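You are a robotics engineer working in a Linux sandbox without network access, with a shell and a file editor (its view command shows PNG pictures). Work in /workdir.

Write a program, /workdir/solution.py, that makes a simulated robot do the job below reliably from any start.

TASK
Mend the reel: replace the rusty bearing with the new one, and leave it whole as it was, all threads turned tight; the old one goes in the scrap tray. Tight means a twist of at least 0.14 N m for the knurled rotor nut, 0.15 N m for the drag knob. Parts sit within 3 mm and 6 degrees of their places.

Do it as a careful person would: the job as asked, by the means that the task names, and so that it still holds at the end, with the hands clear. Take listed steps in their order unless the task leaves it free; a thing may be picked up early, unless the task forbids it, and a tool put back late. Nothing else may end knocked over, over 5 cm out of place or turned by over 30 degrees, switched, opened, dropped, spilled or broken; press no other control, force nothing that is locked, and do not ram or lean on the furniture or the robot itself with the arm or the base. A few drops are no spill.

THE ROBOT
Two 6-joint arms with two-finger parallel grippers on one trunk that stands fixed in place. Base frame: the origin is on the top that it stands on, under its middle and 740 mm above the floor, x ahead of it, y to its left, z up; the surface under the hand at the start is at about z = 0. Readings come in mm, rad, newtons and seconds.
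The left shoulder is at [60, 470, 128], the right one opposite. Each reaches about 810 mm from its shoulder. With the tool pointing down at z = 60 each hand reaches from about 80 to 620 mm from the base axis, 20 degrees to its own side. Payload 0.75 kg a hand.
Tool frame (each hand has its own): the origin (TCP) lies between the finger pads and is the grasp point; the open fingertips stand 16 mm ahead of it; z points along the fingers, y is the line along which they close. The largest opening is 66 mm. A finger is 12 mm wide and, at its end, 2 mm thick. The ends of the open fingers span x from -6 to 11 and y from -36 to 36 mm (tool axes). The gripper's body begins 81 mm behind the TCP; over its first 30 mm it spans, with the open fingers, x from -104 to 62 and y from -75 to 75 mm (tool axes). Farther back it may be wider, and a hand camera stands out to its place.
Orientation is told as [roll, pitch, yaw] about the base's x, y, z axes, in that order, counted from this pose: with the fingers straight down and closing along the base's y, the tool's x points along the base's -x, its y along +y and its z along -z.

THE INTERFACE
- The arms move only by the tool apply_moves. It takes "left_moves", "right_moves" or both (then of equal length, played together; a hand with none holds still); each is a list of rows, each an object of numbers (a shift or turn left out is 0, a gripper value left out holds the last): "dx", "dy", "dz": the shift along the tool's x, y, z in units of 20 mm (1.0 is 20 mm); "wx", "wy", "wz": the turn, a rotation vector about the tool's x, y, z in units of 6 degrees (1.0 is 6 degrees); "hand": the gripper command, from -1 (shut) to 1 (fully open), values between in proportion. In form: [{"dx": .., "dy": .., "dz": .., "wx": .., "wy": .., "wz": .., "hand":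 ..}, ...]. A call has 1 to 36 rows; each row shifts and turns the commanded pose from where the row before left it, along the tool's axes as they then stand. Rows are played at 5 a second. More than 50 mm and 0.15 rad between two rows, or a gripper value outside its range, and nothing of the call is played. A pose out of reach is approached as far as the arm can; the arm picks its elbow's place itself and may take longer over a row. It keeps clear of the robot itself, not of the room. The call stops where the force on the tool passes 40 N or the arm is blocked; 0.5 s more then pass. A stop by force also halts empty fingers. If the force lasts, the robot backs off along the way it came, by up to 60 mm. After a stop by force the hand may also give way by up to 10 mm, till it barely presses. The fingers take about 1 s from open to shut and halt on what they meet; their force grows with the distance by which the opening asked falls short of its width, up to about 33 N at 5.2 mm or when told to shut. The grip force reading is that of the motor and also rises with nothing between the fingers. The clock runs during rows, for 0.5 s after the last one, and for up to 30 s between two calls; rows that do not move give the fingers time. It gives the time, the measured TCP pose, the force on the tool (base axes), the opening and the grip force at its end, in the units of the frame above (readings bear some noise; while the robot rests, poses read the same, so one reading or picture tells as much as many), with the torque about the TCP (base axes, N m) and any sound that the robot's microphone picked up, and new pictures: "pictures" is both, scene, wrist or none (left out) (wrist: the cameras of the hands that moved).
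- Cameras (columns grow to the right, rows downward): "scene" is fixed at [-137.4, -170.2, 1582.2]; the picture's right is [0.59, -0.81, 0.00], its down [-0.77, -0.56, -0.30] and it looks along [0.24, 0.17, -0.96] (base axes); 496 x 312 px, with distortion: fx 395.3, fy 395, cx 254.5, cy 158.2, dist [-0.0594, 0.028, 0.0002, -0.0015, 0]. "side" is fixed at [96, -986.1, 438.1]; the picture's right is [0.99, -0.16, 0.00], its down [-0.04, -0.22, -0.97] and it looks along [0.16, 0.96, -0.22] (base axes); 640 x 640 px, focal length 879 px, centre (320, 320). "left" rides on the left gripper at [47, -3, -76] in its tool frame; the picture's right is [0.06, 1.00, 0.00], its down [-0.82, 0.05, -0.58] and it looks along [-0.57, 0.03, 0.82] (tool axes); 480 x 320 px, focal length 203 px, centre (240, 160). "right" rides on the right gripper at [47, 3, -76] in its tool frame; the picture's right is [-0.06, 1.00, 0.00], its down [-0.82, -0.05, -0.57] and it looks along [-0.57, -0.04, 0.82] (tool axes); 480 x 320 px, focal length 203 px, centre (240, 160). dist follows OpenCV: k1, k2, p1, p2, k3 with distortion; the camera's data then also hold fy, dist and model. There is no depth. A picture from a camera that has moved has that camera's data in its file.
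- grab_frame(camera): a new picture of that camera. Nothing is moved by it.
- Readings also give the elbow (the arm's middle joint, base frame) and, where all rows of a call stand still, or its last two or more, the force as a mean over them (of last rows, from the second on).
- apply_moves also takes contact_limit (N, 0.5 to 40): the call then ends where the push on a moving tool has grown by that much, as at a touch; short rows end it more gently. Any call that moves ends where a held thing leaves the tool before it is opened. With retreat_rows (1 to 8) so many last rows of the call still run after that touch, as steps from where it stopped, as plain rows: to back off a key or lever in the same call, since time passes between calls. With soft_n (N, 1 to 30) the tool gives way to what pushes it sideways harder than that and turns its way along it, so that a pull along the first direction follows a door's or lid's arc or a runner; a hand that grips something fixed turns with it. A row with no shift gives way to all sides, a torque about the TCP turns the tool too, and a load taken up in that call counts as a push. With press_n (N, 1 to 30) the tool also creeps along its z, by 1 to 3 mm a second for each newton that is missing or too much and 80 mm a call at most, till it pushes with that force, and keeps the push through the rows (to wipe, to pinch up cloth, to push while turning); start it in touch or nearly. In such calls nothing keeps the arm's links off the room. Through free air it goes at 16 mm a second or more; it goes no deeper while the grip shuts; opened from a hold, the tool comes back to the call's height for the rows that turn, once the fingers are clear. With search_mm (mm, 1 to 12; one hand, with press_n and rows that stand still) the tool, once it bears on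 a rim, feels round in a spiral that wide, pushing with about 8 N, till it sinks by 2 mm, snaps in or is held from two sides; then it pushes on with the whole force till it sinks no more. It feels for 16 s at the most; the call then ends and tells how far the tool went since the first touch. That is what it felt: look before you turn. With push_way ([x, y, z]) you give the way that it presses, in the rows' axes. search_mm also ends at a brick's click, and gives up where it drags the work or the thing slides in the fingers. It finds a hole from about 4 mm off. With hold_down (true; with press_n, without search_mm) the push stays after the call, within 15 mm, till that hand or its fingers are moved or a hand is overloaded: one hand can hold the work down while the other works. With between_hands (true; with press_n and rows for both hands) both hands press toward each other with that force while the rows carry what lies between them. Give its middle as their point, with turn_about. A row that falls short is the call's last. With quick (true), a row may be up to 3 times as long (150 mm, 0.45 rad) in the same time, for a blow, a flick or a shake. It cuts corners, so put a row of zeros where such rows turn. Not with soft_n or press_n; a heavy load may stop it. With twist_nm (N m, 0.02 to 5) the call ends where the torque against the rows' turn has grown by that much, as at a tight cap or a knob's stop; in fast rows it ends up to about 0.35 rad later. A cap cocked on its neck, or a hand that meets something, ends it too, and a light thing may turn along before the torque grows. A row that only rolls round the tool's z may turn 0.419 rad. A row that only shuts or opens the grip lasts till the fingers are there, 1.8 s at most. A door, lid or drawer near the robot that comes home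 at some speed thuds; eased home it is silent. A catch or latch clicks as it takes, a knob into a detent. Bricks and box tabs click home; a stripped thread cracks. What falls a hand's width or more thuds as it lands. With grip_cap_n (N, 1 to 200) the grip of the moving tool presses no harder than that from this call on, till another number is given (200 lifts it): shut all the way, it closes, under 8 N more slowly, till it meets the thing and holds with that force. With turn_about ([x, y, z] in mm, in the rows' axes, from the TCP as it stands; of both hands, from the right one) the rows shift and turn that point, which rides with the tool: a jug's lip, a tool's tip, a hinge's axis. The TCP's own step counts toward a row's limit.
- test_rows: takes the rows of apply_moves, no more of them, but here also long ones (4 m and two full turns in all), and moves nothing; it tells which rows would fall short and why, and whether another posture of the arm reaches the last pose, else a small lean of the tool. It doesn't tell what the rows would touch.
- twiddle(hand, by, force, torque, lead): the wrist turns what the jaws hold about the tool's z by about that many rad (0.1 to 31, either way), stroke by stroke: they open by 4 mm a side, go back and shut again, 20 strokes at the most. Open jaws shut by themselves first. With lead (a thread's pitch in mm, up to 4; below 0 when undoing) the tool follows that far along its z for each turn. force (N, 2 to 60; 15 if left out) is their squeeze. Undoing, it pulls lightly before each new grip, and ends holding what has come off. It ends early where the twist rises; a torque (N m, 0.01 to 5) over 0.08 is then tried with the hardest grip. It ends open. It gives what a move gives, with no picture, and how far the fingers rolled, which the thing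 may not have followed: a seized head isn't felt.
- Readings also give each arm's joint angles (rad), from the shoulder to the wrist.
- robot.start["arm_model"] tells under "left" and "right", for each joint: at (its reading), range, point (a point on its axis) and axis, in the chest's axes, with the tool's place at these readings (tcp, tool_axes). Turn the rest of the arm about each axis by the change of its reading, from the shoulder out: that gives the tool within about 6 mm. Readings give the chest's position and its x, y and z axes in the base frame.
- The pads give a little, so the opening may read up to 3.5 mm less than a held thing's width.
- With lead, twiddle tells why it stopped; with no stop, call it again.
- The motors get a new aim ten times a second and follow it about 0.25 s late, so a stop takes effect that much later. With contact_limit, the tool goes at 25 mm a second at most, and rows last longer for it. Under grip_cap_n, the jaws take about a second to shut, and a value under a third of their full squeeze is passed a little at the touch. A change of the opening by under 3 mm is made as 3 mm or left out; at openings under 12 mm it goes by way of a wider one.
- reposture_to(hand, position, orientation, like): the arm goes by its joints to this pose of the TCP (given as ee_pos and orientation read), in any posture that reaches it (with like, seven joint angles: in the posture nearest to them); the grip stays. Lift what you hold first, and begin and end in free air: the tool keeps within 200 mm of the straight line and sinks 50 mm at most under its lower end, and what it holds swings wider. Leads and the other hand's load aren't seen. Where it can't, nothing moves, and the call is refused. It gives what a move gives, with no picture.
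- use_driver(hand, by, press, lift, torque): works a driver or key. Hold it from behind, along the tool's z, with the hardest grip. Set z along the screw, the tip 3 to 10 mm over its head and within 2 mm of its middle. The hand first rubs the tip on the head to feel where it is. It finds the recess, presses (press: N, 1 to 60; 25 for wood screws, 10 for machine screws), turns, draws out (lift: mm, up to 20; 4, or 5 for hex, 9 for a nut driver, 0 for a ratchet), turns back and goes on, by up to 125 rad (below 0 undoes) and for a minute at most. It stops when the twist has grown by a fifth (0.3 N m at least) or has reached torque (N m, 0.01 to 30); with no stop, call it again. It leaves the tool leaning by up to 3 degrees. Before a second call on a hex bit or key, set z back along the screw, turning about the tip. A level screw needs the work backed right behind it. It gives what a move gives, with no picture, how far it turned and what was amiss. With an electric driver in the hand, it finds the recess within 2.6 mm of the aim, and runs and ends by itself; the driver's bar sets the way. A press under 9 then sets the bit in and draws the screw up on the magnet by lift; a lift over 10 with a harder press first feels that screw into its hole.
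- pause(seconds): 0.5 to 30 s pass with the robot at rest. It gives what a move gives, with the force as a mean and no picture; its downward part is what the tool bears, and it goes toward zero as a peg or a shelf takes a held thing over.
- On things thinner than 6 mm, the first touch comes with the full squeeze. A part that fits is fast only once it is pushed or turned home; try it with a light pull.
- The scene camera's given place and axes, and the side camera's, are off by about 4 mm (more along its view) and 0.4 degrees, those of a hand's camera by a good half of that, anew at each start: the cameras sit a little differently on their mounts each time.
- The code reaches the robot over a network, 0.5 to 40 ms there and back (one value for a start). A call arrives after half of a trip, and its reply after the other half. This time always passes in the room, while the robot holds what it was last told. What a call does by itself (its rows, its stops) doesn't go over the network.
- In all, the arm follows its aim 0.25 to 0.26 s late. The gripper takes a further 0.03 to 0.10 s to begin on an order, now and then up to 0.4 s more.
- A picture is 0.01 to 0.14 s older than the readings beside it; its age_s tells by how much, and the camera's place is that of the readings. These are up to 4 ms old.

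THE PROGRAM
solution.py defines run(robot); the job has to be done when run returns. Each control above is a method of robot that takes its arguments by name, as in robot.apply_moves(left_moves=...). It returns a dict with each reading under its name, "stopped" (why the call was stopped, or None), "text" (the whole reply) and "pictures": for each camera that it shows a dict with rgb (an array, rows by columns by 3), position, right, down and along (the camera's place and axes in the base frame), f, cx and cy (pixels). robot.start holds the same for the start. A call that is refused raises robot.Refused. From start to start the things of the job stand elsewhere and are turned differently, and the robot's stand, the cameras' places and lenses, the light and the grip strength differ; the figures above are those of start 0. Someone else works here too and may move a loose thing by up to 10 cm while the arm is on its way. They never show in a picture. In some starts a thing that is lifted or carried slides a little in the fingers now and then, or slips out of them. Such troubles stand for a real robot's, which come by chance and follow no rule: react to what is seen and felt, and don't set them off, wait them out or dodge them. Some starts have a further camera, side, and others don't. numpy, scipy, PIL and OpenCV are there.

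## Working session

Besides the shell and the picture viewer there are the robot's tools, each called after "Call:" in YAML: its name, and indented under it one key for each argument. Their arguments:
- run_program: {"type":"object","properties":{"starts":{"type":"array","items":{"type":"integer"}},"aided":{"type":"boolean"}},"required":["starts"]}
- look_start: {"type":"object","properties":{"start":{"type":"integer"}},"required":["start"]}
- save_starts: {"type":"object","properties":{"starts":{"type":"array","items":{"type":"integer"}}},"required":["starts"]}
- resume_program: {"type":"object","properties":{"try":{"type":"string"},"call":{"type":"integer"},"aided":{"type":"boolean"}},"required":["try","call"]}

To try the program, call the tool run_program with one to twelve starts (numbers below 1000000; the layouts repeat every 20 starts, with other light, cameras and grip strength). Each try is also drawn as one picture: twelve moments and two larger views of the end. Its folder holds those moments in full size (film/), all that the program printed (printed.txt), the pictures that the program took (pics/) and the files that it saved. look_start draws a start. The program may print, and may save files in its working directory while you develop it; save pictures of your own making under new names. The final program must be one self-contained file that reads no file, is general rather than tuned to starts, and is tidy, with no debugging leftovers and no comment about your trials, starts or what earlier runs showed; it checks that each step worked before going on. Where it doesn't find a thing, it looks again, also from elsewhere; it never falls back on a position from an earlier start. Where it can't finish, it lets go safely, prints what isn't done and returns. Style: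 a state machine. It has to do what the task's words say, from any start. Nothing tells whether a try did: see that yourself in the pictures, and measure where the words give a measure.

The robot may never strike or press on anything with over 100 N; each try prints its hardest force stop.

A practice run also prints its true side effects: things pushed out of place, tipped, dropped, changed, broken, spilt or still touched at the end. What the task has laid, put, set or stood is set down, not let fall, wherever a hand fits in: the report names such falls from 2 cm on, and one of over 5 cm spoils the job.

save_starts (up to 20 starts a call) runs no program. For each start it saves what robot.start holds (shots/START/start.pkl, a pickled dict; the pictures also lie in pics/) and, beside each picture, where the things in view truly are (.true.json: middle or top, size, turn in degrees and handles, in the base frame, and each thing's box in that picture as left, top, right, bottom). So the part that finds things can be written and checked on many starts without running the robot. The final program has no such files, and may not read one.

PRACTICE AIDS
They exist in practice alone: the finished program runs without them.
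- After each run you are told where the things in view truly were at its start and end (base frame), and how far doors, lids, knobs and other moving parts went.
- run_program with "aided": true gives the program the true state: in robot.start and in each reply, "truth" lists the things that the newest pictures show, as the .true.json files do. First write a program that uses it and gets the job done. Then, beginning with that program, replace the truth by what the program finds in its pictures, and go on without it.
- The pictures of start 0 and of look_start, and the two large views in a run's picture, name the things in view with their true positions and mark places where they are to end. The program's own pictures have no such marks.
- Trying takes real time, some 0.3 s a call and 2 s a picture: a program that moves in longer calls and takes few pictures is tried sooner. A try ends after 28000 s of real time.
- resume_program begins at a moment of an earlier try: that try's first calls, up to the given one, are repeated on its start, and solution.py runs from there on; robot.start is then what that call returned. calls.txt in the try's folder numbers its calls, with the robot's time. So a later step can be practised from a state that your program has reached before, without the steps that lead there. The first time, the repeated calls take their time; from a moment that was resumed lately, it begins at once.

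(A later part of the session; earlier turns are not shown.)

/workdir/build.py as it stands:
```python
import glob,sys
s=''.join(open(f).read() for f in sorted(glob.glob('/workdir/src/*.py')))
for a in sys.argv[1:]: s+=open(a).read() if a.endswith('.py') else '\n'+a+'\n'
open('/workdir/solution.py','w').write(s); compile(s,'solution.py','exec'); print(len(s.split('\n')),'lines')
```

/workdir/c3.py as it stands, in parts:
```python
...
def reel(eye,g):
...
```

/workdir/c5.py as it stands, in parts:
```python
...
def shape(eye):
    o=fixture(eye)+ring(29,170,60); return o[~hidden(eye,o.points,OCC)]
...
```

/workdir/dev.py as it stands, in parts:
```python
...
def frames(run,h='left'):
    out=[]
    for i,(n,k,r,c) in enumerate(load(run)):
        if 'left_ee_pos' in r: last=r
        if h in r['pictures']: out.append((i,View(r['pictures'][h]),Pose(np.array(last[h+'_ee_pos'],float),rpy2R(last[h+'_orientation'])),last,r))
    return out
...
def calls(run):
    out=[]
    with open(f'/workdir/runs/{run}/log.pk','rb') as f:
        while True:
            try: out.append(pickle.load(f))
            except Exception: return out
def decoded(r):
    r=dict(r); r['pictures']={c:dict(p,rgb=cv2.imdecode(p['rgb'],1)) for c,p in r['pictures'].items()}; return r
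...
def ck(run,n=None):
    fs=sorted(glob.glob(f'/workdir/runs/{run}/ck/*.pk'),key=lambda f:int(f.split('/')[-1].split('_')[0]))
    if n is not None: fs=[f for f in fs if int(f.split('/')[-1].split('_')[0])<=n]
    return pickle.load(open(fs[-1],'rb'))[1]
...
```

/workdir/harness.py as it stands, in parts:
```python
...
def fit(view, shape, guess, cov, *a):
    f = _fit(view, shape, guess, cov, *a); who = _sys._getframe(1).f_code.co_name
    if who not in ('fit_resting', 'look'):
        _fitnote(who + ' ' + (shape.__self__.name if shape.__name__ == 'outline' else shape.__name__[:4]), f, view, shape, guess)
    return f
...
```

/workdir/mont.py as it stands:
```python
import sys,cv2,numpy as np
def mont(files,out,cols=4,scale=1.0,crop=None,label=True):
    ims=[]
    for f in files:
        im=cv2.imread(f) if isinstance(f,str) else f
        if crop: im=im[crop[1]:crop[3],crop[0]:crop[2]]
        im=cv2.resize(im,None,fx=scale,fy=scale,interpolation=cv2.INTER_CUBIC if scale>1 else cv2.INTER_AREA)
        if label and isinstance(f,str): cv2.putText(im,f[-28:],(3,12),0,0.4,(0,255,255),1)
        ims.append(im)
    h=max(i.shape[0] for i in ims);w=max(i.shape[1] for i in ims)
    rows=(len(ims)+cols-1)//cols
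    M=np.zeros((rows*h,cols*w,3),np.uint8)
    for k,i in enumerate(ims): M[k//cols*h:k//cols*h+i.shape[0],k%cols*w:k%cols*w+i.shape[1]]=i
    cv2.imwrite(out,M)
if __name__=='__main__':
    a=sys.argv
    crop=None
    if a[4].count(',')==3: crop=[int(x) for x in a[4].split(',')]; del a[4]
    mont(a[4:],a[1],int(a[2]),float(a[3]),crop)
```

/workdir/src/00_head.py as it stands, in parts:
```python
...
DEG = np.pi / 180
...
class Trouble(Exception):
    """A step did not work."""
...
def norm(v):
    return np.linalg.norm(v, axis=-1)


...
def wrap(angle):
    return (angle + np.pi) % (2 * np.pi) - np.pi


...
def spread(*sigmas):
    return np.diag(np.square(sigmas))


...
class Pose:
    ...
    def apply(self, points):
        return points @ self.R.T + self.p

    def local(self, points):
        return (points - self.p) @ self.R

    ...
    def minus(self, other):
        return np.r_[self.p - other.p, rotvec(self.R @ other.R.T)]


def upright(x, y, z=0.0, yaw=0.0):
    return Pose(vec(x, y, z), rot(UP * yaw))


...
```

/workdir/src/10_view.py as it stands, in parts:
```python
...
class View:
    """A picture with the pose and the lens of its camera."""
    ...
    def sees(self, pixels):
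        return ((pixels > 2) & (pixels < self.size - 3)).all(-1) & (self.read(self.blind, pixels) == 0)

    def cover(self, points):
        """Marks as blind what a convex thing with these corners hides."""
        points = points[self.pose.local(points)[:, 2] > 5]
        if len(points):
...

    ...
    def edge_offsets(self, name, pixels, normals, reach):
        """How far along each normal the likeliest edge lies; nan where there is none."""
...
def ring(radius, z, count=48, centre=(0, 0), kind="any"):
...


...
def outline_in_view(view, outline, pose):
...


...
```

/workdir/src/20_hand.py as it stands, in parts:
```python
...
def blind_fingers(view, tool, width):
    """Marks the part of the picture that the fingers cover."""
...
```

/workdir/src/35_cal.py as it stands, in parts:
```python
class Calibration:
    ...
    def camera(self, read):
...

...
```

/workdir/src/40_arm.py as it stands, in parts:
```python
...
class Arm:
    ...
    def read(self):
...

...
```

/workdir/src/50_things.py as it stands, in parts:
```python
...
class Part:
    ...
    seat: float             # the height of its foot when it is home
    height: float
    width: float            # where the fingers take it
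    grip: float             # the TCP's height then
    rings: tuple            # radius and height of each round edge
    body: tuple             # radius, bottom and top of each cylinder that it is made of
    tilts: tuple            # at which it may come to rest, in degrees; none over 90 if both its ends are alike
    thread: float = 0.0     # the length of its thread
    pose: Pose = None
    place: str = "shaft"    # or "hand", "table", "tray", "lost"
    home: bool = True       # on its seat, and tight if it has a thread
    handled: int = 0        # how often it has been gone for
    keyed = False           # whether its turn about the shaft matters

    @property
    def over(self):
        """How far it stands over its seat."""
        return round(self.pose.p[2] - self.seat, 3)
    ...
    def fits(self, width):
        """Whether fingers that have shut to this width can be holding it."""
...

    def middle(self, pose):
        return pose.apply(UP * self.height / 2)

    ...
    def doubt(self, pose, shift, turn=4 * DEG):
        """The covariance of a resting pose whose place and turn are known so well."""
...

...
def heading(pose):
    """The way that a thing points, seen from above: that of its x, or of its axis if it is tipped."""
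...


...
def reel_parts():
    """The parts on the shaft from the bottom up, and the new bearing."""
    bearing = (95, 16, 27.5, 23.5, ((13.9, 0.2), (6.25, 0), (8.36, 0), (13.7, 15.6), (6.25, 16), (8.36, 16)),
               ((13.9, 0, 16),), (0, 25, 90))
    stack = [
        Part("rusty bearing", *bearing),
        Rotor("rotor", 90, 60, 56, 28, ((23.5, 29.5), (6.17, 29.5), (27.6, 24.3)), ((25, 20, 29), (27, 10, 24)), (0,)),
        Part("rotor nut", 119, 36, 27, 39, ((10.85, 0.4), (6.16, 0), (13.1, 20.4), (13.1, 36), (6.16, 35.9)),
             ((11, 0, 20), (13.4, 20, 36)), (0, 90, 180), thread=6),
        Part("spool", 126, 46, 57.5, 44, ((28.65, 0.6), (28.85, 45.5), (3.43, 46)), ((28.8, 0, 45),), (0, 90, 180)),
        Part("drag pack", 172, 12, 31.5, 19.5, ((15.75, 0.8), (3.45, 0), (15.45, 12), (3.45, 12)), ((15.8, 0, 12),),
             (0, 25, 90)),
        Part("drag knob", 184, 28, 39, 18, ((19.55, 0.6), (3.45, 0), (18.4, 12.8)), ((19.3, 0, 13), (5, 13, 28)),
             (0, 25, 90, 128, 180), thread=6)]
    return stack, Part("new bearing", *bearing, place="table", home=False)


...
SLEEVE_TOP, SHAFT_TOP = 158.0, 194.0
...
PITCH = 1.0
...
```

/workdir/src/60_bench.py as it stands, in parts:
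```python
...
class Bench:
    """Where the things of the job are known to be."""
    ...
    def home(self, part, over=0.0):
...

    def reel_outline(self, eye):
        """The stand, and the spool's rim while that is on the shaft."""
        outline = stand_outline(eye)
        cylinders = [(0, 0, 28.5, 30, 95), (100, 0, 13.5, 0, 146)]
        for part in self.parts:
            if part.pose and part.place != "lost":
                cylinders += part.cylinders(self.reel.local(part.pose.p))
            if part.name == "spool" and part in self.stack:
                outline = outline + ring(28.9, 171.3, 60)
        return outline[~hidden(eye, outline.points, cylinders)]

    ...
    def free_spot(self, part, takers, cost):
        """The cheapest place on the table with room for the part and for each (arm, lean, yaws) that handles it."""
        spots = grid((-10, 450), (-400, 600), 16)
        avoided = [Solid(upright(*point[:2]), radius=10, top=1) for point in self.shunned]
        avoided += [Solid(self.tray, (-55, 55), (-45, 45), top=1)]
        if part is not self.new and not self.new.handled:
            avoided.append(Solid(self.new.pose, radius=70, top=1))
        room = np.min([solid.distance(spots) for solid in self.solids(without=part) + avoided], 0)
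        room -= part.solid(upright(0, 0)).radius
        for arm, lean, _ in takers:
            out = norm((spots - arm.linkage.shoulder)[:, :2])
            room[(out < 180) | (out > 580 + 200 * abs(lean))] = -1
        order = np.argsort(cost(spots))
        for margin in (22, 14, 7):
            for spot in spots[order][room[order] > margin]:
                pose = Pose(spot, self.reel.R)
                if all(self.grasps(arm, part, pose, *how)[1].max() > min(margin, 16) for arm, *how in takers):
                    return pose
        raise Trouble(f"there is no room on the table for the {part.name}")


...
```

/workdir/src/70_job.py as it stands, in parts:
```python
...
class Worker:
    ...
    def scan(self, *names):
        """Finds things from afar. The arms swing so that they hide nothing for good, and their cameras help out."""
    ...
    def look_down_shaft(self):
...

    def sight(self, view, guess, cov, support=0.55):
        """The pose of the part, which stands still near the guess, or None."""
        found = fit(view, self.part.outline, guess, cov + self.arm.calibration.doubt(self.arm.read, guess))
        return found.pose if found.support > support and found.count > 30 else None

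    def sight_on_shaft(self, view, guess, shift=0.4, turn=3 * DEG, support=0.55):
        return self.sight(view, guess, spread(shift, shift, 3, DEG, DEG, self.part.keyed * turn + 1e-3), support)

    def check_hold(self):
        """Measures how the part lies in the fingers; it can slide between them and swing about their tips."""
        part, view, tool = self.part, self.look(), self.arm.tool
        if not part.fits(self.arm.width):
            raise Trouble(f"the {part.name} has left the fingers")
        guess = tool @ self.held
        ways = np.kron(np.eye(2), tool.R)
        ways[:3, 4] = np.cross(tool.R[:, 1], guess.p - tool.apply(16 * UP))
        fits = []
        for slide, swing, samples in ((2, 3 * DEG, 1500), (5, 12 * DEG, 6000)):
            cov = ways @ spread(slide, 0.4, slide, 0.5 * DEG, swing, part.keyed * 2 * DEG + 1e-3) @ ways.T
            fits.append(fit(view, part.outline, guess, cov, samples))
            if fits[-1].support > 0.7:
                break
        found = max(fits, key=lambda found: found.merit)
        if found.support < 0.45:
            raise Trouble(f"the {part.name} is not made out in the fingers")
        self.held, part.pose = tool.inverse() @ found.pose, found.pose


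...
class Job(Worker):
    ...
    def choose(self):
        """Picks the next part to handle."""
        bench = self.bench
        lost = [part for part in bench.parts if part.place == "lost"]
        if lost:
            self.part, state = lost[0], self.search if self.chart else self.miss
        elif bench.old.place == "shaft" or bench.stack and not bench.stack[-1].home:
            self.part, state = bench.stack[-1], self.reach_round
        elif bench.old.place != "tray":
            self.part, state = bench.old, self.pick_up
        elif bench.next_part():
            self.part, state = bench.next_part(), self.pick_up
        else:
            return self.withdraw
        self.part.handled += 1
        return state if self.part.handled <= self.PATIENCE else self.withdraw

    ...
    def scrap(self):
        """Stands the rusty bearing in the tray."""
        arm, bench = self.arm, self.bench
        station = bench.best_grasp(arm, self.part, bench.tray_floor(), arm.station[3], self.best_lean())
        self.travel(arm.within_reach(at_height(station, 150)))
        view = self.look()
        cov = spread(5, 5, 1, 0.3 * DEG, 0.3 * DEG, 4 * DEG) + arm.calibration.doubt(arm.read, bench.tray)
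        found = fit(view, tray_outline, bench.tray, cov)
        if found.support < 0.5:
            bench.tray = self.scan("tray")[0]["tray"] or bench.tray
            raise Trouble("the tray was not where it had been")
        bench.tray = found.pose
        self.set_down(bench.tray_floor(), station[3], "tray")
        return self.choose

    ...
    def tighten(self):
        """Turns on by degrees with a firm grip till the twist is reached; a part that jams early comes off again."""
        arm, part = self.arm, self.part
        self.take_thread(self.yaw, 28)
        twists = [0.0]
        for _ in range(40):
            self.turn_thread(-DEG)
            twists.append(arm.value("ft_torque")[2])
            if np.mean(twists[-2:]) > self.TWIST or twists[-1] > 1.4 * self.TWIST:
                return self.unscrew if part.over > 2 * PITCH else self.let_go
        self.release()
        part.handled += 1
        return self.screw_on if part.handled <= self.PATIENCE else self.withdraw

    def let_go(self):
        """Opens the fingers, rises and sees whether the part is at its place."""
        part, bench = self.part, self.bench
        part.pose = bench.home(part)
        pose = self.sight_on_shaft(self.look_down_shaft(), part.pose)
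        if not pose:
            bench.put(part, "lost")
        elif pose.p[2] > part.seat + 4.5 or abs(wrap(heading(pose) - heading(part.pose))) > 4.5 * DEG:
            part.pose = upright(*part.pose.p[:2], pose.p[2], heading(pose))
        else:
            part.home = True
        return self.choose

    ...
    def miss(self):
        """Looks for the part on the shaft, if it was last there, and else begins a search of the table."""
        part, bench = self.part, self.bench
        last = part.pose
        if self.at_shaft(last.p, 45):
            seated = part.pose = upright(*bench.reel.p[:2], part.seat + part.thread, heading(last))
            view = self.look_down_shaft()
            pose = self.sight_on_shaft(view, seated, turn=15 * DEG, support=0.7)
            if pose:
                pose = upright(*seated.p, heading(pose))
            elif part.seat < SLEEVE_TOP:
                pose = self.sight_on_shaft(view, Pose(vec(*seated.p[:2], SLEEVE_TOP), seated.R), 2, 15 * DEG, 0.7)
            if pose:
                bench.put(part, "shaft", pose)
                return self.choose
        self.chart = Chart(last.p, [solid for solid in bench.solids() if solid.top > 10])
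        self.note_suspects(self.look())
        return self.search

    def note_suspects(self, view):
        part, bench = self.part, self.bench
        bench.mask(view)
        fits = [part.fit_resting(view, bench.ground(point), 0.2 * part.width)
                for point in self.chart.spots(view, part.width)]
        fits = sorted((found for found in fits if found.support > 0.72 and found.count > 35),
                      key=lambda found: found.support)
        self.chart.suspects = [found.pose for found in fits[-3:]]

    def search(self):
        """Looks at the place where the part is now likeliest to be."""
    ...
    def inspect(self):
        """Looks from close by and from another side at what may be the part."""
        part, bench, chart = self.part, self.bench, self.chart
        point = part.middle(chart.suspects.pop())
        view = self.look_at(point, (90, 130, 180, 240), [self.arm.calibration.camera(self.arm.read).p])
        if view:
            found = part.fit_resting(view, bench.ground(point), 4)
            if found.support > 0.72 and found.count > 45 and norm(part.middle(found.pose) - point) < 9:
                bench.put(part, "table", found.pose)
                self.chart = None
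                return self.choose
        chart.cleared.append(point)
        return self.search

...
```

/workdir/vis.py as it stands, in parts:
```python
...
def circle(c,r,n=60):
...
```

```bash
cd /workdir; cat > k1.py <<'EOF'
from dev import *
import re
name=sys.argv[1]; states=sys.argv[2].split(','); runs=sys.argv[3:] or ['018_start%d'%i for i in (0,2,3,5)]
ims=[]
def marks(v,shape,pose,size=320,text=''):
    o=shape(pose.local(v.pose.p)); P,u,nr=outline_in_view(v,o,pose); s=v.sees(u); off=v.edge_offsets('any',u,nr,2)
    c=(u.max(0)+u.min(0))/2; r=np.ptp(u,axis=0).max()*.62+6; k=size/2/r
    M=np.array([[k,0,size/2-k*c[0]],[0,k,size/2-k*c[1]]]); im=cv2.warpAffine(np.uint8(255*(v.rgb[...,::-1]/255)**.6),M,(size,size),flags=cv2.INTER_CUBIC)
    for p,f in zip(u[s],off[s]): cv2.circle(im,tuple(int(x) for x in np.round((M@[*p,1])*16)),20,(0,255,0) if abs(f)<.7 else (0,0,255),-1,cv2.LINE_AA,4)
    cv2.putText(im,text,(3,14),0,.45,(0,255,255),1); return im
for run in runs:
    ev=[]; st=''
    for l in open(f'runs/{run}/detail.txt'):
        if l.startswith('#'): st=l.split()[2]
        m=re.match(r'  #(\d+) (.*) sup ([\d.]+) n (\d+) \[(.*?)\]',l)
        if m and m[2]==name and st in states: ev.append((int(m[1]),st,float(m[3]),np.array(m[5].split(),float)))
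    C={n:r for n,nm,k,r in calls(run) if n in [e[0] for e in ev]}
    for n,st,sup,d in ev:
        fs=sorted(int(f.split('/')[-1].split('_')[0]) for f in glob.glob(f'runs/{run}/ck/*.pk')); job=ck(run,min([f for f in fs if f>=n],default=n)); 
        r=decoded(C[n]); a=[a for a in job.arms if a.side in r['pictures']][0]; a.readings=r; v=View(r['pictures'][a.side]); v.pose=a.calibration.camera(a.read); blind_fingers(v,a.tool,a.width)
        stk,new=reel_parts(); part=[p for p in stk+[new] if p.name==name][0]
        pose=[p for p in ck(run,n-1 if st=='pick_up' else n+1).bench.parts if p.name==name][0].pose
        if st in('let_go','reach_round'): pose=job.bench.reel@upright(0,0,part.seat)
        f=fit(v,part.outline,pose,spread(1.5,1.5,2,DEG,DEG,3*DEG*part.keyed+1e-3))
        ims.append(marks(v,part.outline,f.pose,text='%s %d %s %.2f>%.2f dz%.1f'%(run[-2:],n,st[:5],sup,f.support,f.pose.p[2]-pose.p[2]))); print(run,n,st,sup,'%.2f'%f.support,f.count,f.pose.minus(pose)[:3])
ims=ims[:20]
while len(ims)%5: ims.append(0*ims[0])
cv2.imwrite('v/a.jpg',np.vstack([np.hstack(ims[i:i+5]) for i in range(0,len(ims),5)]))
EOF
python k1.py "drag knob" reach_round,let_go,put_down,pick_up 018_start0 018_start2 018_start3 | tail -15
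```

```text
018_start0 24 reach_round 0.79 0.79 55 [ 0.26  0.   -2.27]
018_start0 90 put_down 0.73 0.76 53 [-0.04  0.05  0.43]
018_start0 715 pick_up 0.75 0.76 52 [-0.86 -0.38  0.21]
018_start0 717 pick_up 0.7 0.71 49 [-0.87 -0.54  0.49]
018_start0 785 let_go 0.77 0.78 54 [-0.2  -0.13 -0.52]
018_start2 25 reach_round 0.72 0.70 48 [-0.17  0.3   1.02]
018_start2 89 put_down 0.68 0.70 49 [ 0.05 -0.07 -0.15]
018_start2 683 pick_up 0.65 0.71 50 [-0.5   0.44  0.33]
018_start2 685 pick_up 0.73 0.76 53 [-0.62  0.28  0.02]
018_start2 751 let_go 0.72 0.74 51 [-0.08  0.04 -1.73]
018_start3 24 reach_round 0.76 0.74 51 [ 0.01  0.03 -2.09]
018_start3 96 put_down 0.75 0.80 56 [ 0.07  0.08 -0.14]
018_start3 736 pick_up 0.75 0.76 53 [-0.55  0.03  0.26]
018_start3 738 pick_up 0.73 0.80 55 [-0.69  0.44 -0.52]
018_start3 809 let_go 0.7 0.72 50 [-0.04  0.28 -1.85]
```

View /workdir/v/a.jpg

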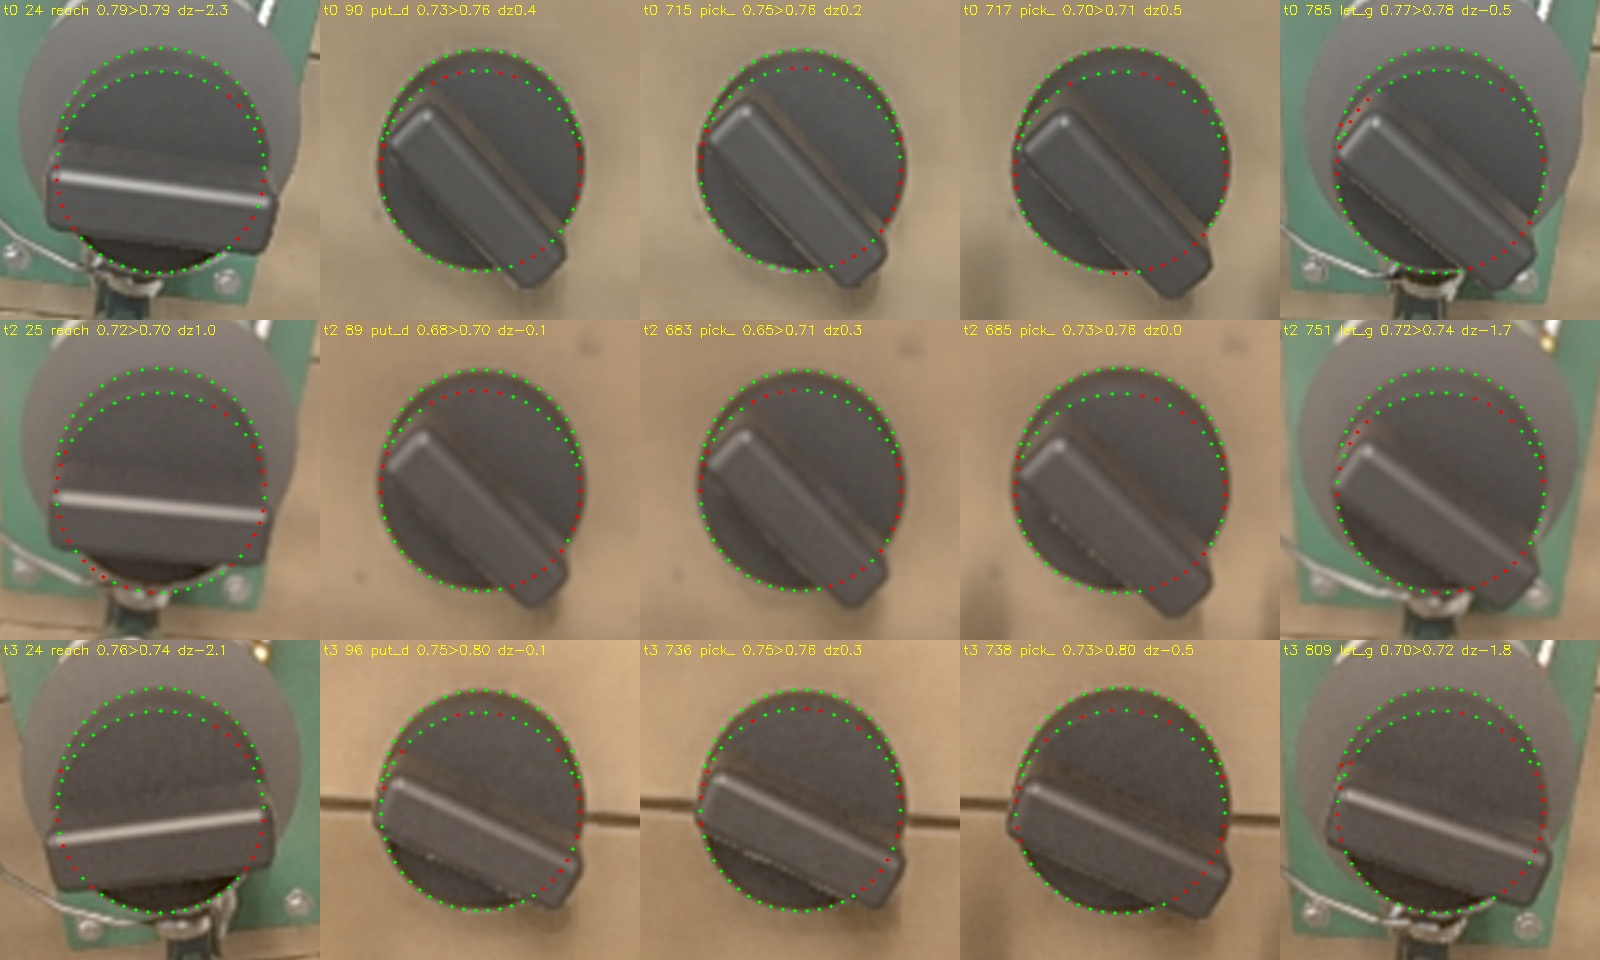

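```bash
cd /workdir; python k1.py "new bearing" let_go >/dev/null; cp v/a.jpg v/b.jpg; python k1.py "rusty bearing" reach_round 018_start{0,2,3,4,5} > /dev/null; cp v/a.jpg v/c.jpg; python k1.py rotor reach_round,let_go,put_down,pick_up 018_start0 018_start4 018_start5| tail -15; python -c "
import cv2,numpy as np
cv2.imwrite('v/a.jpg',np.vstack([cv2.imread('v/%s.jpg'%k) for k in 'bca']))"
```

```text
018_start0 247 reach_round 0.76 0.76 113 [-0.29  0.26  0.56]
018_start0 286 put_down 0.72 0.70 104 [0.06 0.11 0.13]
018_start0 464 pick_up 0.79 0.79 117 [0.26 0.14 0.15]
018_start0 466 pick_up 0.71 0.72 106 [0.38 0.24 0.1 ]
018_start0 522 let_go 0.73 0.74 110 [-0.09 -0.27  0.09]
018_start4 248 reach_round 0.67 0.66 97 [-0.64  0.78  1.02]
018_start4 290 put_down 0.55 0.54 80 [ 0.39 -0.25 -0.58]
018_start5 241 reach_round 0.76 0.74 110 [-0.56  0.16 -1.3 ]
018_start5 281 put_down 0.7 0.71 105 [0.08 0.02 0.07]
018_start5 444 pick_up 0.65 0.68 100 [-0.05 -0.19  0.4 ]
018_start5 446 pick_up 0.7 0.70 103 [-0.18 -0.2   0.02]
018_start5 505 let_go 0.74 0.74 110 [-0.36 -0.48 -1.45]
```

View /workdir/v/a.jpg

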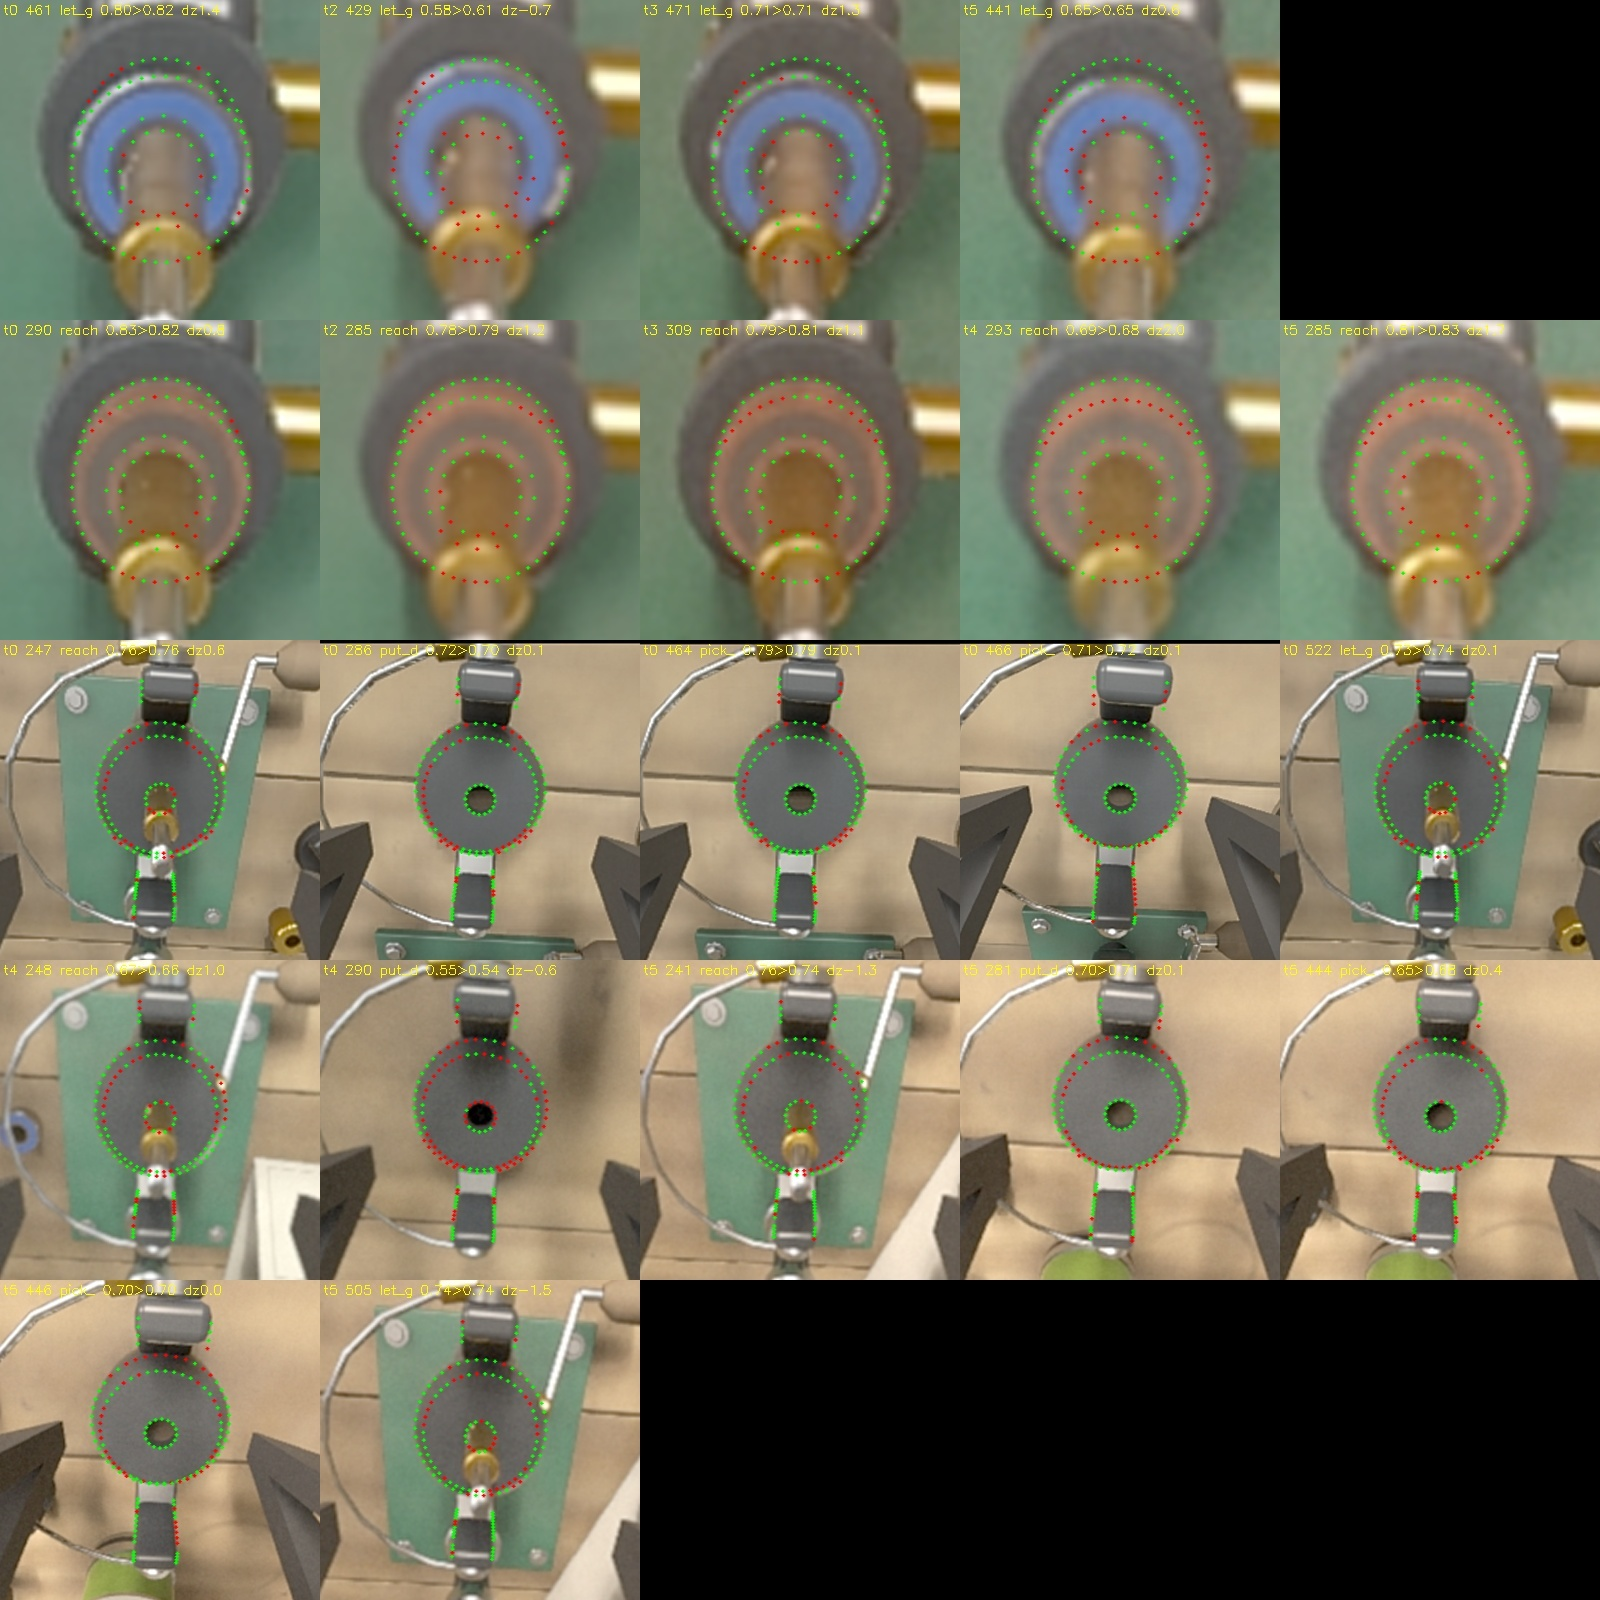

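```bash
cd /workdir; cat > /tmp/edit.py <<'EOF'
def sub(f,a,b,n=1):
    s=open(f).read(); assert s.count(a)>=1,(f,a); open(f,'w').write(s.replace(a,b,n))
f='src/50_things.py'
sub(f,'''    bearing = (95, 16, 27.5, 23.5, ((13.9, 0.2), (6.25, 0), (8.36, 0), (13.7, 15.6), (6.25, 16), (8.36, 16)),
               ((13.9, 0, 16),), (0, 25, 90))
''','''    races = tuple(itertools.product((6.25, 8.36, 11.9), (0, 16)))
    bearing = (95, 16, 27.5, 23.5, ((13.9, 0.2), (13.7, 15.6), *races), ((13.9, 0, 16),), (0, 25, 90))
''')
sub(f,'''((25, 20, 29), (27, 10, 24)), (0,)),''','''((25, 20, 29), (27, 10, 24)),
              (0,), clarity=0.7),''')
sub(f,'''(0, 25, 90, 128, 180), thread=6)]''','''(0, 25, 90, 128, 180), thread=6, clarity=0.73)]''')
sub(f,'''    pose: Pose = None
''','''    clarity: float = 0.85   # the share of its outline that shows in a picture, as a rule
    pose: Pose = None
''')
sub(f,'''    def middle(self, pose):''','''    def shows(self, found, share):
        """Whether a fit has found this share of what shows of it as a rule."""
        return found.support > share * self.clarity and found.count > 30

    def middle(self, pose):''')
f='src/70_job.py'
sub(f,'''    def sight(self, view, guess, cov, support=0.55):''','''    def sight(self, view, guess, cov, share=0.62):''')
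sub(f,'''found.pose if found.support > support and found.count > 30 else None''','''found.pose if self.part.shows(found, share) else None''')
sub(f,'''    def sight_on_shaft(self, view, guess, shift=0.4, turn=3 * DEG, support=0.55):
        return self.sight(view, guess, spread(shift, shift, 3, DEG, DEG, self.part.keyed * turn + 1e-3), support)
''','''    def sight_on_shaft(self, view, guess, shift=0.4, turn=3 * DEG, share=0.62):
        self.bench.mask_shaft(view, self.part.top(guess) + 12)
        return self.sight(view, guess, spread(shift, shift, 3, DEG, DEG, self.part.keyed * turn + 1e-3), share)
''')
sub(f,"turn=15 * DEG, support=0.7)","turn=15 * DEG, share=0.75)")
sub(f,"2, 15 * DEG, 0.7)","2, 15 * DEG, 0.75)")
sub(f,'''        if found.support < 0.45:
            raise''','''        if not part.shows(found, 0.55):
            raise''')
sub(f,'''            if fits[-1].support > 0.7:''','''            if part.shows(fits[-1], 0.85):''')
sub(f,'''        fits = sorted((found for found in fits if found.support > 0.72 and found.count > 35),
                      key=lambda found: found.support)
''','''        fits = sorted((found for found in fits if part.shows(found, 0.82)), key=lambda found: found.support)
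''')
sub(f,"if found.support > 0.72 and found.count > 45 and norm(","if part.shows(found, 0.82) and norm(")
sub(f,'''        cov = spread(5, 5, 1, 0.3 * DEG, 0.3 * DEG, 4 * DEG) + arm.calibration.doubt(arm.read, bench.tray)
        found = fit(view, tray_outline, bench.tray, cov)
        if found.support < 0.5:
            bench.tray = self.scan("tray")[0]["tray"] or bench.tray
            raise Trouble("the tray was not where it had been")
        bench.tray = found.pose
        self.set_down''','''        cov = spread(8, 8, 1, 0.3 * DEG, 0.3 * DEG, 5 * DEG) + arm.calibration.doubt(arm.read, bench.tray)
        found = fit(view, tray_outline, bench.tray, cov, 3000)
        tray = found.pose if found.support > 0.65 else self.scan("tray")[0]["tray"]
        if not tray:
            raise Trouble("the tray is not found")
        moved, bench.tray = norm(tray.p - bench.tray.p) > 12, tray
        if moved:
            return self.deliver
        self.set_down''')
f='src/60_bench.py'
sub(f,'''        if part is not self.new and not self.new.handled:''','''        if part is not self.new and self.new.place == "table":''')
sub(f,'''    def reel_outline(self, eye):''','''    def mask_shaft(self, view, bottom):
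        """Blinds a view to the sleeve and the shaft from this height up."""
        for radius, top in ((6, SLEEVE_TOP), (3, SHAFT_TOP)):
            if bottom < top:
                view.cover(self.reel.apply(np.vstack([ring(radius, z, 12).points for z in (bottom, top)])))

    def reel_outline(self, eye):''')
EOF
python /tmp/edit.py
cat > k2.py <<'EOF'
from dev import *
import re,collections,copy
R=collections.defaultdict(list)
for run in ['018_start%d'%i for i in range(6)]:
    ev=[]; st=''
    for l in open(f'runs/{run}/detail.txt'):
        if l.startswith('#'): st=l.split()[2]
        m=re.match(r'  #(\d+) (.*) sup ([\d.]+) n (\d+) \[(.*?)\]',l)
        if m and m[2]!='reel' and st in ('reach_round','let_go'): ev.append((int(m[1]),st,m[2]))
    C={n:r for n,nm,k,r in calls(run) if n in [e[0] for e in ev]}
    for n,st,name in ev:
        fs=sorted(int(f.split('/')[-1].split('_')[0]) for f in glob.glob(f'runs/{run}/ck/*.pk')); job=ck(run,min([f for f in fs if f>=n],default=n))
        r=decoded(C[n]); a=[a for a in job.arms if a.side in r['pictures']][0]; a.readings=r
        stk,new=reel_parts(); i=max([k for k,p in enumerate(stk) if p.name==name],default=0); b=Bench(); b.reel=job.bench.reel
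        tests=[(stk[i],0,'true '+name,.4)]
        if i<5:
            p=stk[i+1]; tests.append((p,p.thread,'false '+p.name,.4))
            if p.seat<SLEEVE_TOP: tests.append((p,SLEEVE_TOP-p.seat,'false high '+p.name,2))
        for p,over,tag,sh in tests:
            v=View(r['pictures'][a.side]); v.pose=a.calibration.camera(a.read); blind_fingers(v,a.tool,a.width)
            g=b.home(p,over); b.mask_shaft(v,p.top(g)+12)
            f=fit(v,p.outline,g,spread(sh,sh,3,DEG,DEG,p.keyed*15*DEG+1e-3)+a.calibration.doubt(a.read,g))
            R[tag].append((round(f.support/p.clarity,2),round(f.pose.p[2]-g.p[2],1),round(wrap(heading(f.pose)-heading(g))/DEG,1)))
for k in sorted(R): print(k,sorted(float(x[0]) for x in R[k]),*(('dz',[float(x[1]) for x in R[k]]) if 'true' in k else ()),*([float(x[2]) for x in R[k]] if k=='true rotor' else ()))
EOF
python k2.py
```

```text
false drag knob [0.45, 0.46, 0.48, 0.48, 0.48, 0.51, 0.52, 0.52, 0.53, 0.54]
false drag pack [0.12, 0.15, 0.18, 0.18, 0.19, 0.19, 0.19, 0.21, 0.22, 0.22]
false high rotor [0.42, 0.47, 0.49, 0.49, 0.51, 0.52, 0.54, 0.56, 0.59]
false high rotor nut [0.37, 0.37, 0.39, 0.4, 0.4, 0.42, 0.47, 0.48, 0.49, 0.52]
false high spool [0.43, 0.45, 0.48, 0.49, 0.52, 0.53, 0.53, 0.53, 0.54, 0.56]
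false rotor [0.45, 0.47, 0.47, 0.47, 0.47, 0.49, 0.5, 0.51, 0.52]
false rotor nut [0.27, 0.27, 0.31, 0.32, 0.32, 0.37, 0.39, 0.39, 0.4, 0.4]
false spool [0.49, 0.5, 0.53, 0.55, 0.56, 0.57, 0.6, 0.62, 0.62, 0.64]
true drag knob [0.87, 0.95, 0.96, 0.97, 0.99, 1.05, 1.06, 1.07, 1.07, 1.08] dz [-2.3, -0.7, 0.9, 1.0, -1.9, -2.2, -2.1, -2.4, -2.5, -1.7]
true drag pack [0.93, 0.97, 0.98, 0.98, 0.98, 1.0, 1.0, 1.0, 1.04, 1.05] dz [-0.7, -0.4, -1.0, -1.6, -1.2, -0.9, -1.0, -1.9, -1.1, -0.8]
true new bearing [0.8, 0.88, 1.0, 1.03] dz [1.7, 2.5, 1.9, 1.1]
true rotor [1.01, 1.03, 1.07, 1.08, 1.08, 1.12, 1.12, 1.12, 1.12, 1.15] dz [0.3, 0.1, 0.4, -1.0, -1.7, 0.0, -0.6, 0.9, -1.6, -1.5] 0.2 0.8 -0.3 -0.1 1.4 -0.3 2.4 -0.3 -0.2 -0.7
true rotor nut [0.85, 0.87, 0.9, 0.9, 0.9, 0.91, 0.92, 0.94, 0.94, 0.95] dz [0.9, 2.9, 2.8, 1.3, 1.6, 1.8, 2.7, -2.3, 0.0, 2.7]
true rusty bearing [1.0, 1.05, 1.07, 1.07, 1.08] dz [0.3, 0.3, 0.8, 1.3, 1.3]
true spool [0.91, 1.02, 1.04, 1.04, 1.05, 1.07, 1.07, 1.08, 1.1, 1.11] dz [-0.4, -0.4, -0.2, -0.3, -0.1, -0.1, -0.3, -0.1, -0.4, -0.5]
```

```bash
cd /workdir; cat > /tmp/edit.py <<'EOF'
def sub(f,a,b,n=1):
    s=open(f).read(); assert s.count(a)>=1,(f,a); open(f,'w').write(s.replace(a,b,n))
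f='src/70_job.py'
sub(f,"share=0.75)","share=0.72)")
sub(f,"2, 15 * DEG, 0.75)","2, 15 * DEG, 0.72)")
sub(f,'''                return self.unscrew if part.over > 2 * PITCH else self.let_go
''','''                jammed, part.pose = part.over > 2 * PITCH, self.bench.home(part)
                return self.unscrew if jammed else self.let_go
''')
sub(f,'''        part.pose = bench.home(part)
        pose = self.sight_on_shaft(self.look_down_shaft(), part.pose)''','''        pose = self.sight_on_shaft(self.look_down_shaft(), part.pose)''')
sub(f,"part.seat + 4.5 or","part.seat + 5 or")
EOF
python /tmp/edit.py; python build.py harness.py
cat > sm.py <<'EOF'
import sys,re,glob
for d in sorted(glob.glob('/workdir/runs/%s*/detail.txt'%sys.argv[1])):
    print('==',d.split('/')[-2]); out=[]
    for l in open(d):
        if l.startswith('#'):
            w=l.split(); out.append(w[0][1:]+':'+w[2][:6]+('('+w[-1][:4]+')' if w[2] in('reach_round','pick_up','miss') else ''))
        elif 'TROUBLE' in l or ('STOP' in l and 'torque grew' not in l): out.append('\n   !'+l.strip()[:170]+'\n')
        elif 'Error' in l or 'File' in l: out.append('\n'+l)
    print(' '.join(o for o in out if not re.search(':(delive|unscre|screw_|tighte|lift_o|let_go|put_do)',o) or len(sys.argv)>2))
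EOF
```

```text
1923 lines
```

Call:
run_program:
  starts: [16,4,14,19,1,13]
  aided: true

```text
start 16: the program ran to its end; ended at 1075 s after 838 calls; force stops 0; side effects: none; picture: runs/020_start16/film.png
truly, at the start (base frame, mm): new bearing middle [196.0, 23.0, 8.0], turned 100.0 degrees; reel rotor middle [250.0, 34.0, 120.0], turned -90.0 degrees; loaded spool middle [250.0, 50.0, 149.0], turned -90.0 degrees; drag pack middle [250.0, 50.0, 178.0], turned -90.0 degrees; drag knob middle [250.0, 50.0, 198.0], turned -90.0 degrees; scrap tray inside top [333.0, -106.0, 4.0], turned 37.0 degrees; leaflet middle [508.0, 271.0, 133.0], turned -73.0 degrees; scrap tray middle [333.0, -106.0, 15.0], turned 37.0 degrees
truly, at the end (base frame, mm): new bearing middle [250.0, 50.0, 103.0], turned 162.0 degrees; reel rotor middle [251.0, 34.0, 120.0], turned -88.0 degrees; loaded spool middle [249.0, 50.0, 149.0], turned -91.0 degrees; drag pack middle [250.0, 49.0, 178.0], turned -91.0 degrees; drag knob middle [250.0, 50.0, 198.0], turned 51.0 degrees; rusty bearing middle [332.0, -105.0, 12.0], turned -115.0 degrees; scrap tray inside top [333.0, -106.0, 4.0], turned 37.0 degrees; leaflet middle [508.0, 271.0, 133.0], turned -73.0 degrees
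put_down: the right arm has no clear way
The reel is mended and the rusty bearing is in the tray.
calls 838 t 1075.0

start 4: the program ran to its end; ended at 1030 s after 782 calls; force stops 0; side effects: none; picture: runs/020_start4/film.png
truly, at the start (base frame, mm): new bearing middle [193.0, 7.0, 8.0], turned 31.0 degrees; reel rotor middle [150.0, 84.0, 120.0], turned -90.0 degrees; loaded spool middle [150.0, 100.0, 149.0], turned -90.0 degrees; drag pack middle [150.0, 100.0, 178.0], turned -90.0 degrees; drag knob middle [150.0, 100.0, 198.0], turned -90.0 degrees; scrap tray inside top [120.0, -144.0, 4.0], turned -112.0 degrees; leaflet middle [313.0, 376.0, 133.0], turned -93.0 degrees
truly, at the end (base frame, mm): new bearing middle [150.0, 100.0, 103.0], turned 120.0 degrees; reel rotor middle [150.0, 84.0, 120.0], turned -91.0 degrees; loaded spool middle [150.0, 99.0, 149.0], turned -60.0 degrees; drag pack middle [151.0, 100.0, 178.0], turned -90.0 degrees; drag knob middle [150.0, 100.0, 198.0], turned 77.0 degrees; rusty bearing middle [121.0, -143.0, 12.0], turned -124.0 degrees; scrap tray inside top [120.0, -144.0, 4.0], turned -112.0 degrees; leaflet middle [313.0, 376.0, 133.0], turned -93.0 degrees
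lift_off: the drag knob is not made out in the fingers
pick_up: the left arm was stopped in row 6 (left hand): the held thing left the tool; the commanded pose is now the measured one
The reel is mended and the rusty bearing is in the tray.
calls 782 t 1029.9

start 14: the program ran to its end; ended at 1036 s after 800 calls; force stops 0; side effects: none; picture: runs/020_start14/film.png
truly, at the start (base frame, mm): new bearing middle [320.0, 48.0, 8.0], turned 175.0 degrees; reel rotor middle [250.0, 134.0, 120.0], turned -90.0 degrees; loaded spool middle [250.0, 150.0, 149.0], turned -90.0 degrees; drag pack middle [250.0, 150.0, 178.0], turned -90.0 degrees; drag knob middle [250.0, 150.0, 198.0], turned -90.0 degrees; scrap tray inside top [192.0, -126.0, 4.0], turned 70.0 degrees; leaflet middle [506.0, 398.0, 133.0], turned -82.0 degrees
truly, at the end (base frame, mm): new bearing middle [250.0, 150.0, 103.0], turned -134.0 degrees; reel rotor middle [251.0, 134.0, 120.0], turned -89.0 degrees; loaded spool middle [250.0, 149.0, 149.0], turned -90.0 degrees; drag pack middle [250.0, 150.0, 178.0], turned -89.0 degrees; drag knob middle [250.0, 150.0, 198.0], turned 61.0 degrees; rusty bearing middle [191.0, -125.0, 12.0], turned -157.0 degrees; scrap tray inside top [192.0, -126.0, 4.0], turned 70.0 degrees; leaflet middle [506.0, 398.0, 133.0], turned -82.0 degrees
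The reel is mended and the rusty bearing is in the tray.
calls 800 t 1036.2

start 19: the program ran to its end; ended at 1095 s after 824 calls; force stops 0; side effects: none; picture: runs/020_start19/film.png
truly, at the start (base frame, mm): new bearing middle [313.0, 233.0, 8.0], turned -160.0 degrees; reel rotor middle [250.0, 134.0, 120.0], turned -90.0 degrees; loaded spool middle [250.0, 150.0, 149.0], turned -90.0 degrees; drag pack middle [250.0, 150.0, 178.0], turned -90.0 degrees; drag knob middle [250.0, 150.0, 198.0], turned -90.0 degrees; scrap tray inside top [289.0, -118.0, 4.0], turned -163.0 degrees; leaflet middle [487.0, 546.0, 133.0], turned -108.0 degrees
truly, at the end (base frame, mm): new bearing middle [250.0, 149.0, 103.0], turned -61.0 degrees; reel rotor middle [251.0, 134.0, 120.0], turned -89.0 degrees; loaded spool middle [250.0, 149.0, 149.0], turned -89.0 degrees; drag pack middle [251.0, 150.0, 178.0], turned -91.0 degrees; drag knob middle [250.0, 150.0, 198.0], turned 54.0 degrees; rusty bearing middle [291.0, -118.0, 12.0], turned -33.0 degrees; scrap tray inside top [289.0, -118.0, 4.0], turned -163.0 degrees; leaflet middle [487.0, 546.0, 133.0], turned -108.0 degrees
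The reel is mended and the rusty bearing is in the tray.
calls 824 t 1094.8

start 1: the program ran to its end; ended at 717 s after 489 calls; force stops 0; side effects: none; picture: runs/020_start1/film.png
truly, at the start (base frame, mm): new bearing middle [157.0, -1.0, 8.0], turned 50.0 degrees; reel rotor middle [200.0, 84.0, 120.0], turned -90.0 degrees; loaded spool middle [200.0, 100.0, 149.0], turned -90.0 degrees; drag pack middle [200.0, 100.0, 178.0], turned -90.0 degrees; drag knob middle [200.0, 100.0, 198.0], turned -90.0 degrees; scrap tray inside top [270.0, -110.0, 4.0], turned -69.0 degrees; leaflet middle [369.0, 416.0, 133.0], turned -74.0 degrees
truly, at the end (base frame, mm): new bearing middle [160.0, -9.0, 8.0], turned 40.0 degrees; reel rotor middle [49.0, 185.0, 30.0], turned -91.0 degrees; loaded spool middle [144.0, 249.0, 23.0], turned -60.0 degrees; drag pack middle [78.0, 121.0, 6.0], turned 105.0 degrees; knurled rotor nut middle [269.0, 200.0, 18.0], turned -7.0 degrees; drag knob middle [206.0, 216.0, 14.0], turned 113.0 degrees; rusty bearing middle [272.0, -109.0, 12.0], turned 171.0 degrees; scrap tray inside top [270.0, -110.0, 4.0], turned -69.0 degrees; leaflet middle [369.0, 416.0, 133.0], turned -74.0 degrees
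lift_off: the left arm was stopped in row 1 (left hand): the held thing left the tool; the commanded pose is now the measured one
unscrew: the left arm was stopped in row 6 (left hand): the held thing left the tool; the commanded pose is now the measured one
slide_on: the left arm was stopped in row 5 (left hand): the held thing left the tool; the commanded pose is now the measured one
inspect: the left arm has no clear way
inspect: the left arm has no clear way
inspect: the left arm has no clear way
search: the left arm has no clear way
search: the left arm has no clear way
search: the left arm has no clear way
search: the left arm has no clear way
pick_up: no hand gets at the new bearing
pick_up: no hand gets at the new bearing
pick_up: no hand gets at the new bearing
pick_up: no hand gets at the new bearing
pick_up: no hand gets at the new bearing
Not done: the new bearing is not at its place; the rotor is not at its place; the rotor nut is not at its place and tight; the spool is not at its place; the drag pack is not at its place; the drag knob is not at its place and tight
calls 489 t 717.0

start 13: the program ran to its end; ended at 1024 s after 768 calls; force stops 0; side effects: none; picture: runs/020_start13/film.png
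truly, at the start (base frame, mm): new bearing middle [290.0, -113.0, 8.0], turned -60.0 degrees; reel rotor middle [300.0, 34.0, 120.0], turned -90.0 degrees; loaded spool middle [300.0, 50.0, 149.0], turned -90.0 degrees; drag pack middle [300.0, 50.0, 178.0], turned -90.0 degrees; drag knob middle [300.0, 50.0, 198.0], turned -90.0 degrees; scrap tray inside top [160.0, -13.0, 4.0], turned 48.0 degrees; scrap tray middle [160.0, -13.0, 15.0], turned 48.0 degrees
truly, at the end (base frame, mm): new bearing middle [300.0, 50.0, 103.0], turned 13.0 degrees; reel rotor middle [301.0, 34.0, 120.0], turned -89.0 degrees; loaded spool middle [301.0, 50.0, 149.0], turned -15.0 degrees; drag pack middle [301.0, 50.0, 178.0], turned -90.0 degrees; drag knob middle [300.0, 50.0, 198.0], turned 59.0 degrees; rusty bearing middle [160.0, -15.0, 12.0], turned -85.0 degrees; scrap tray inside top [160.0, -13.0, 4.0], turned 48.0 degrees; leaflet middle [523.0, 418.0, 133.0], turned -102.0 degrees
The reel is mended and the rusty bearing is in the tray.
calls 768 t 1024.1
```

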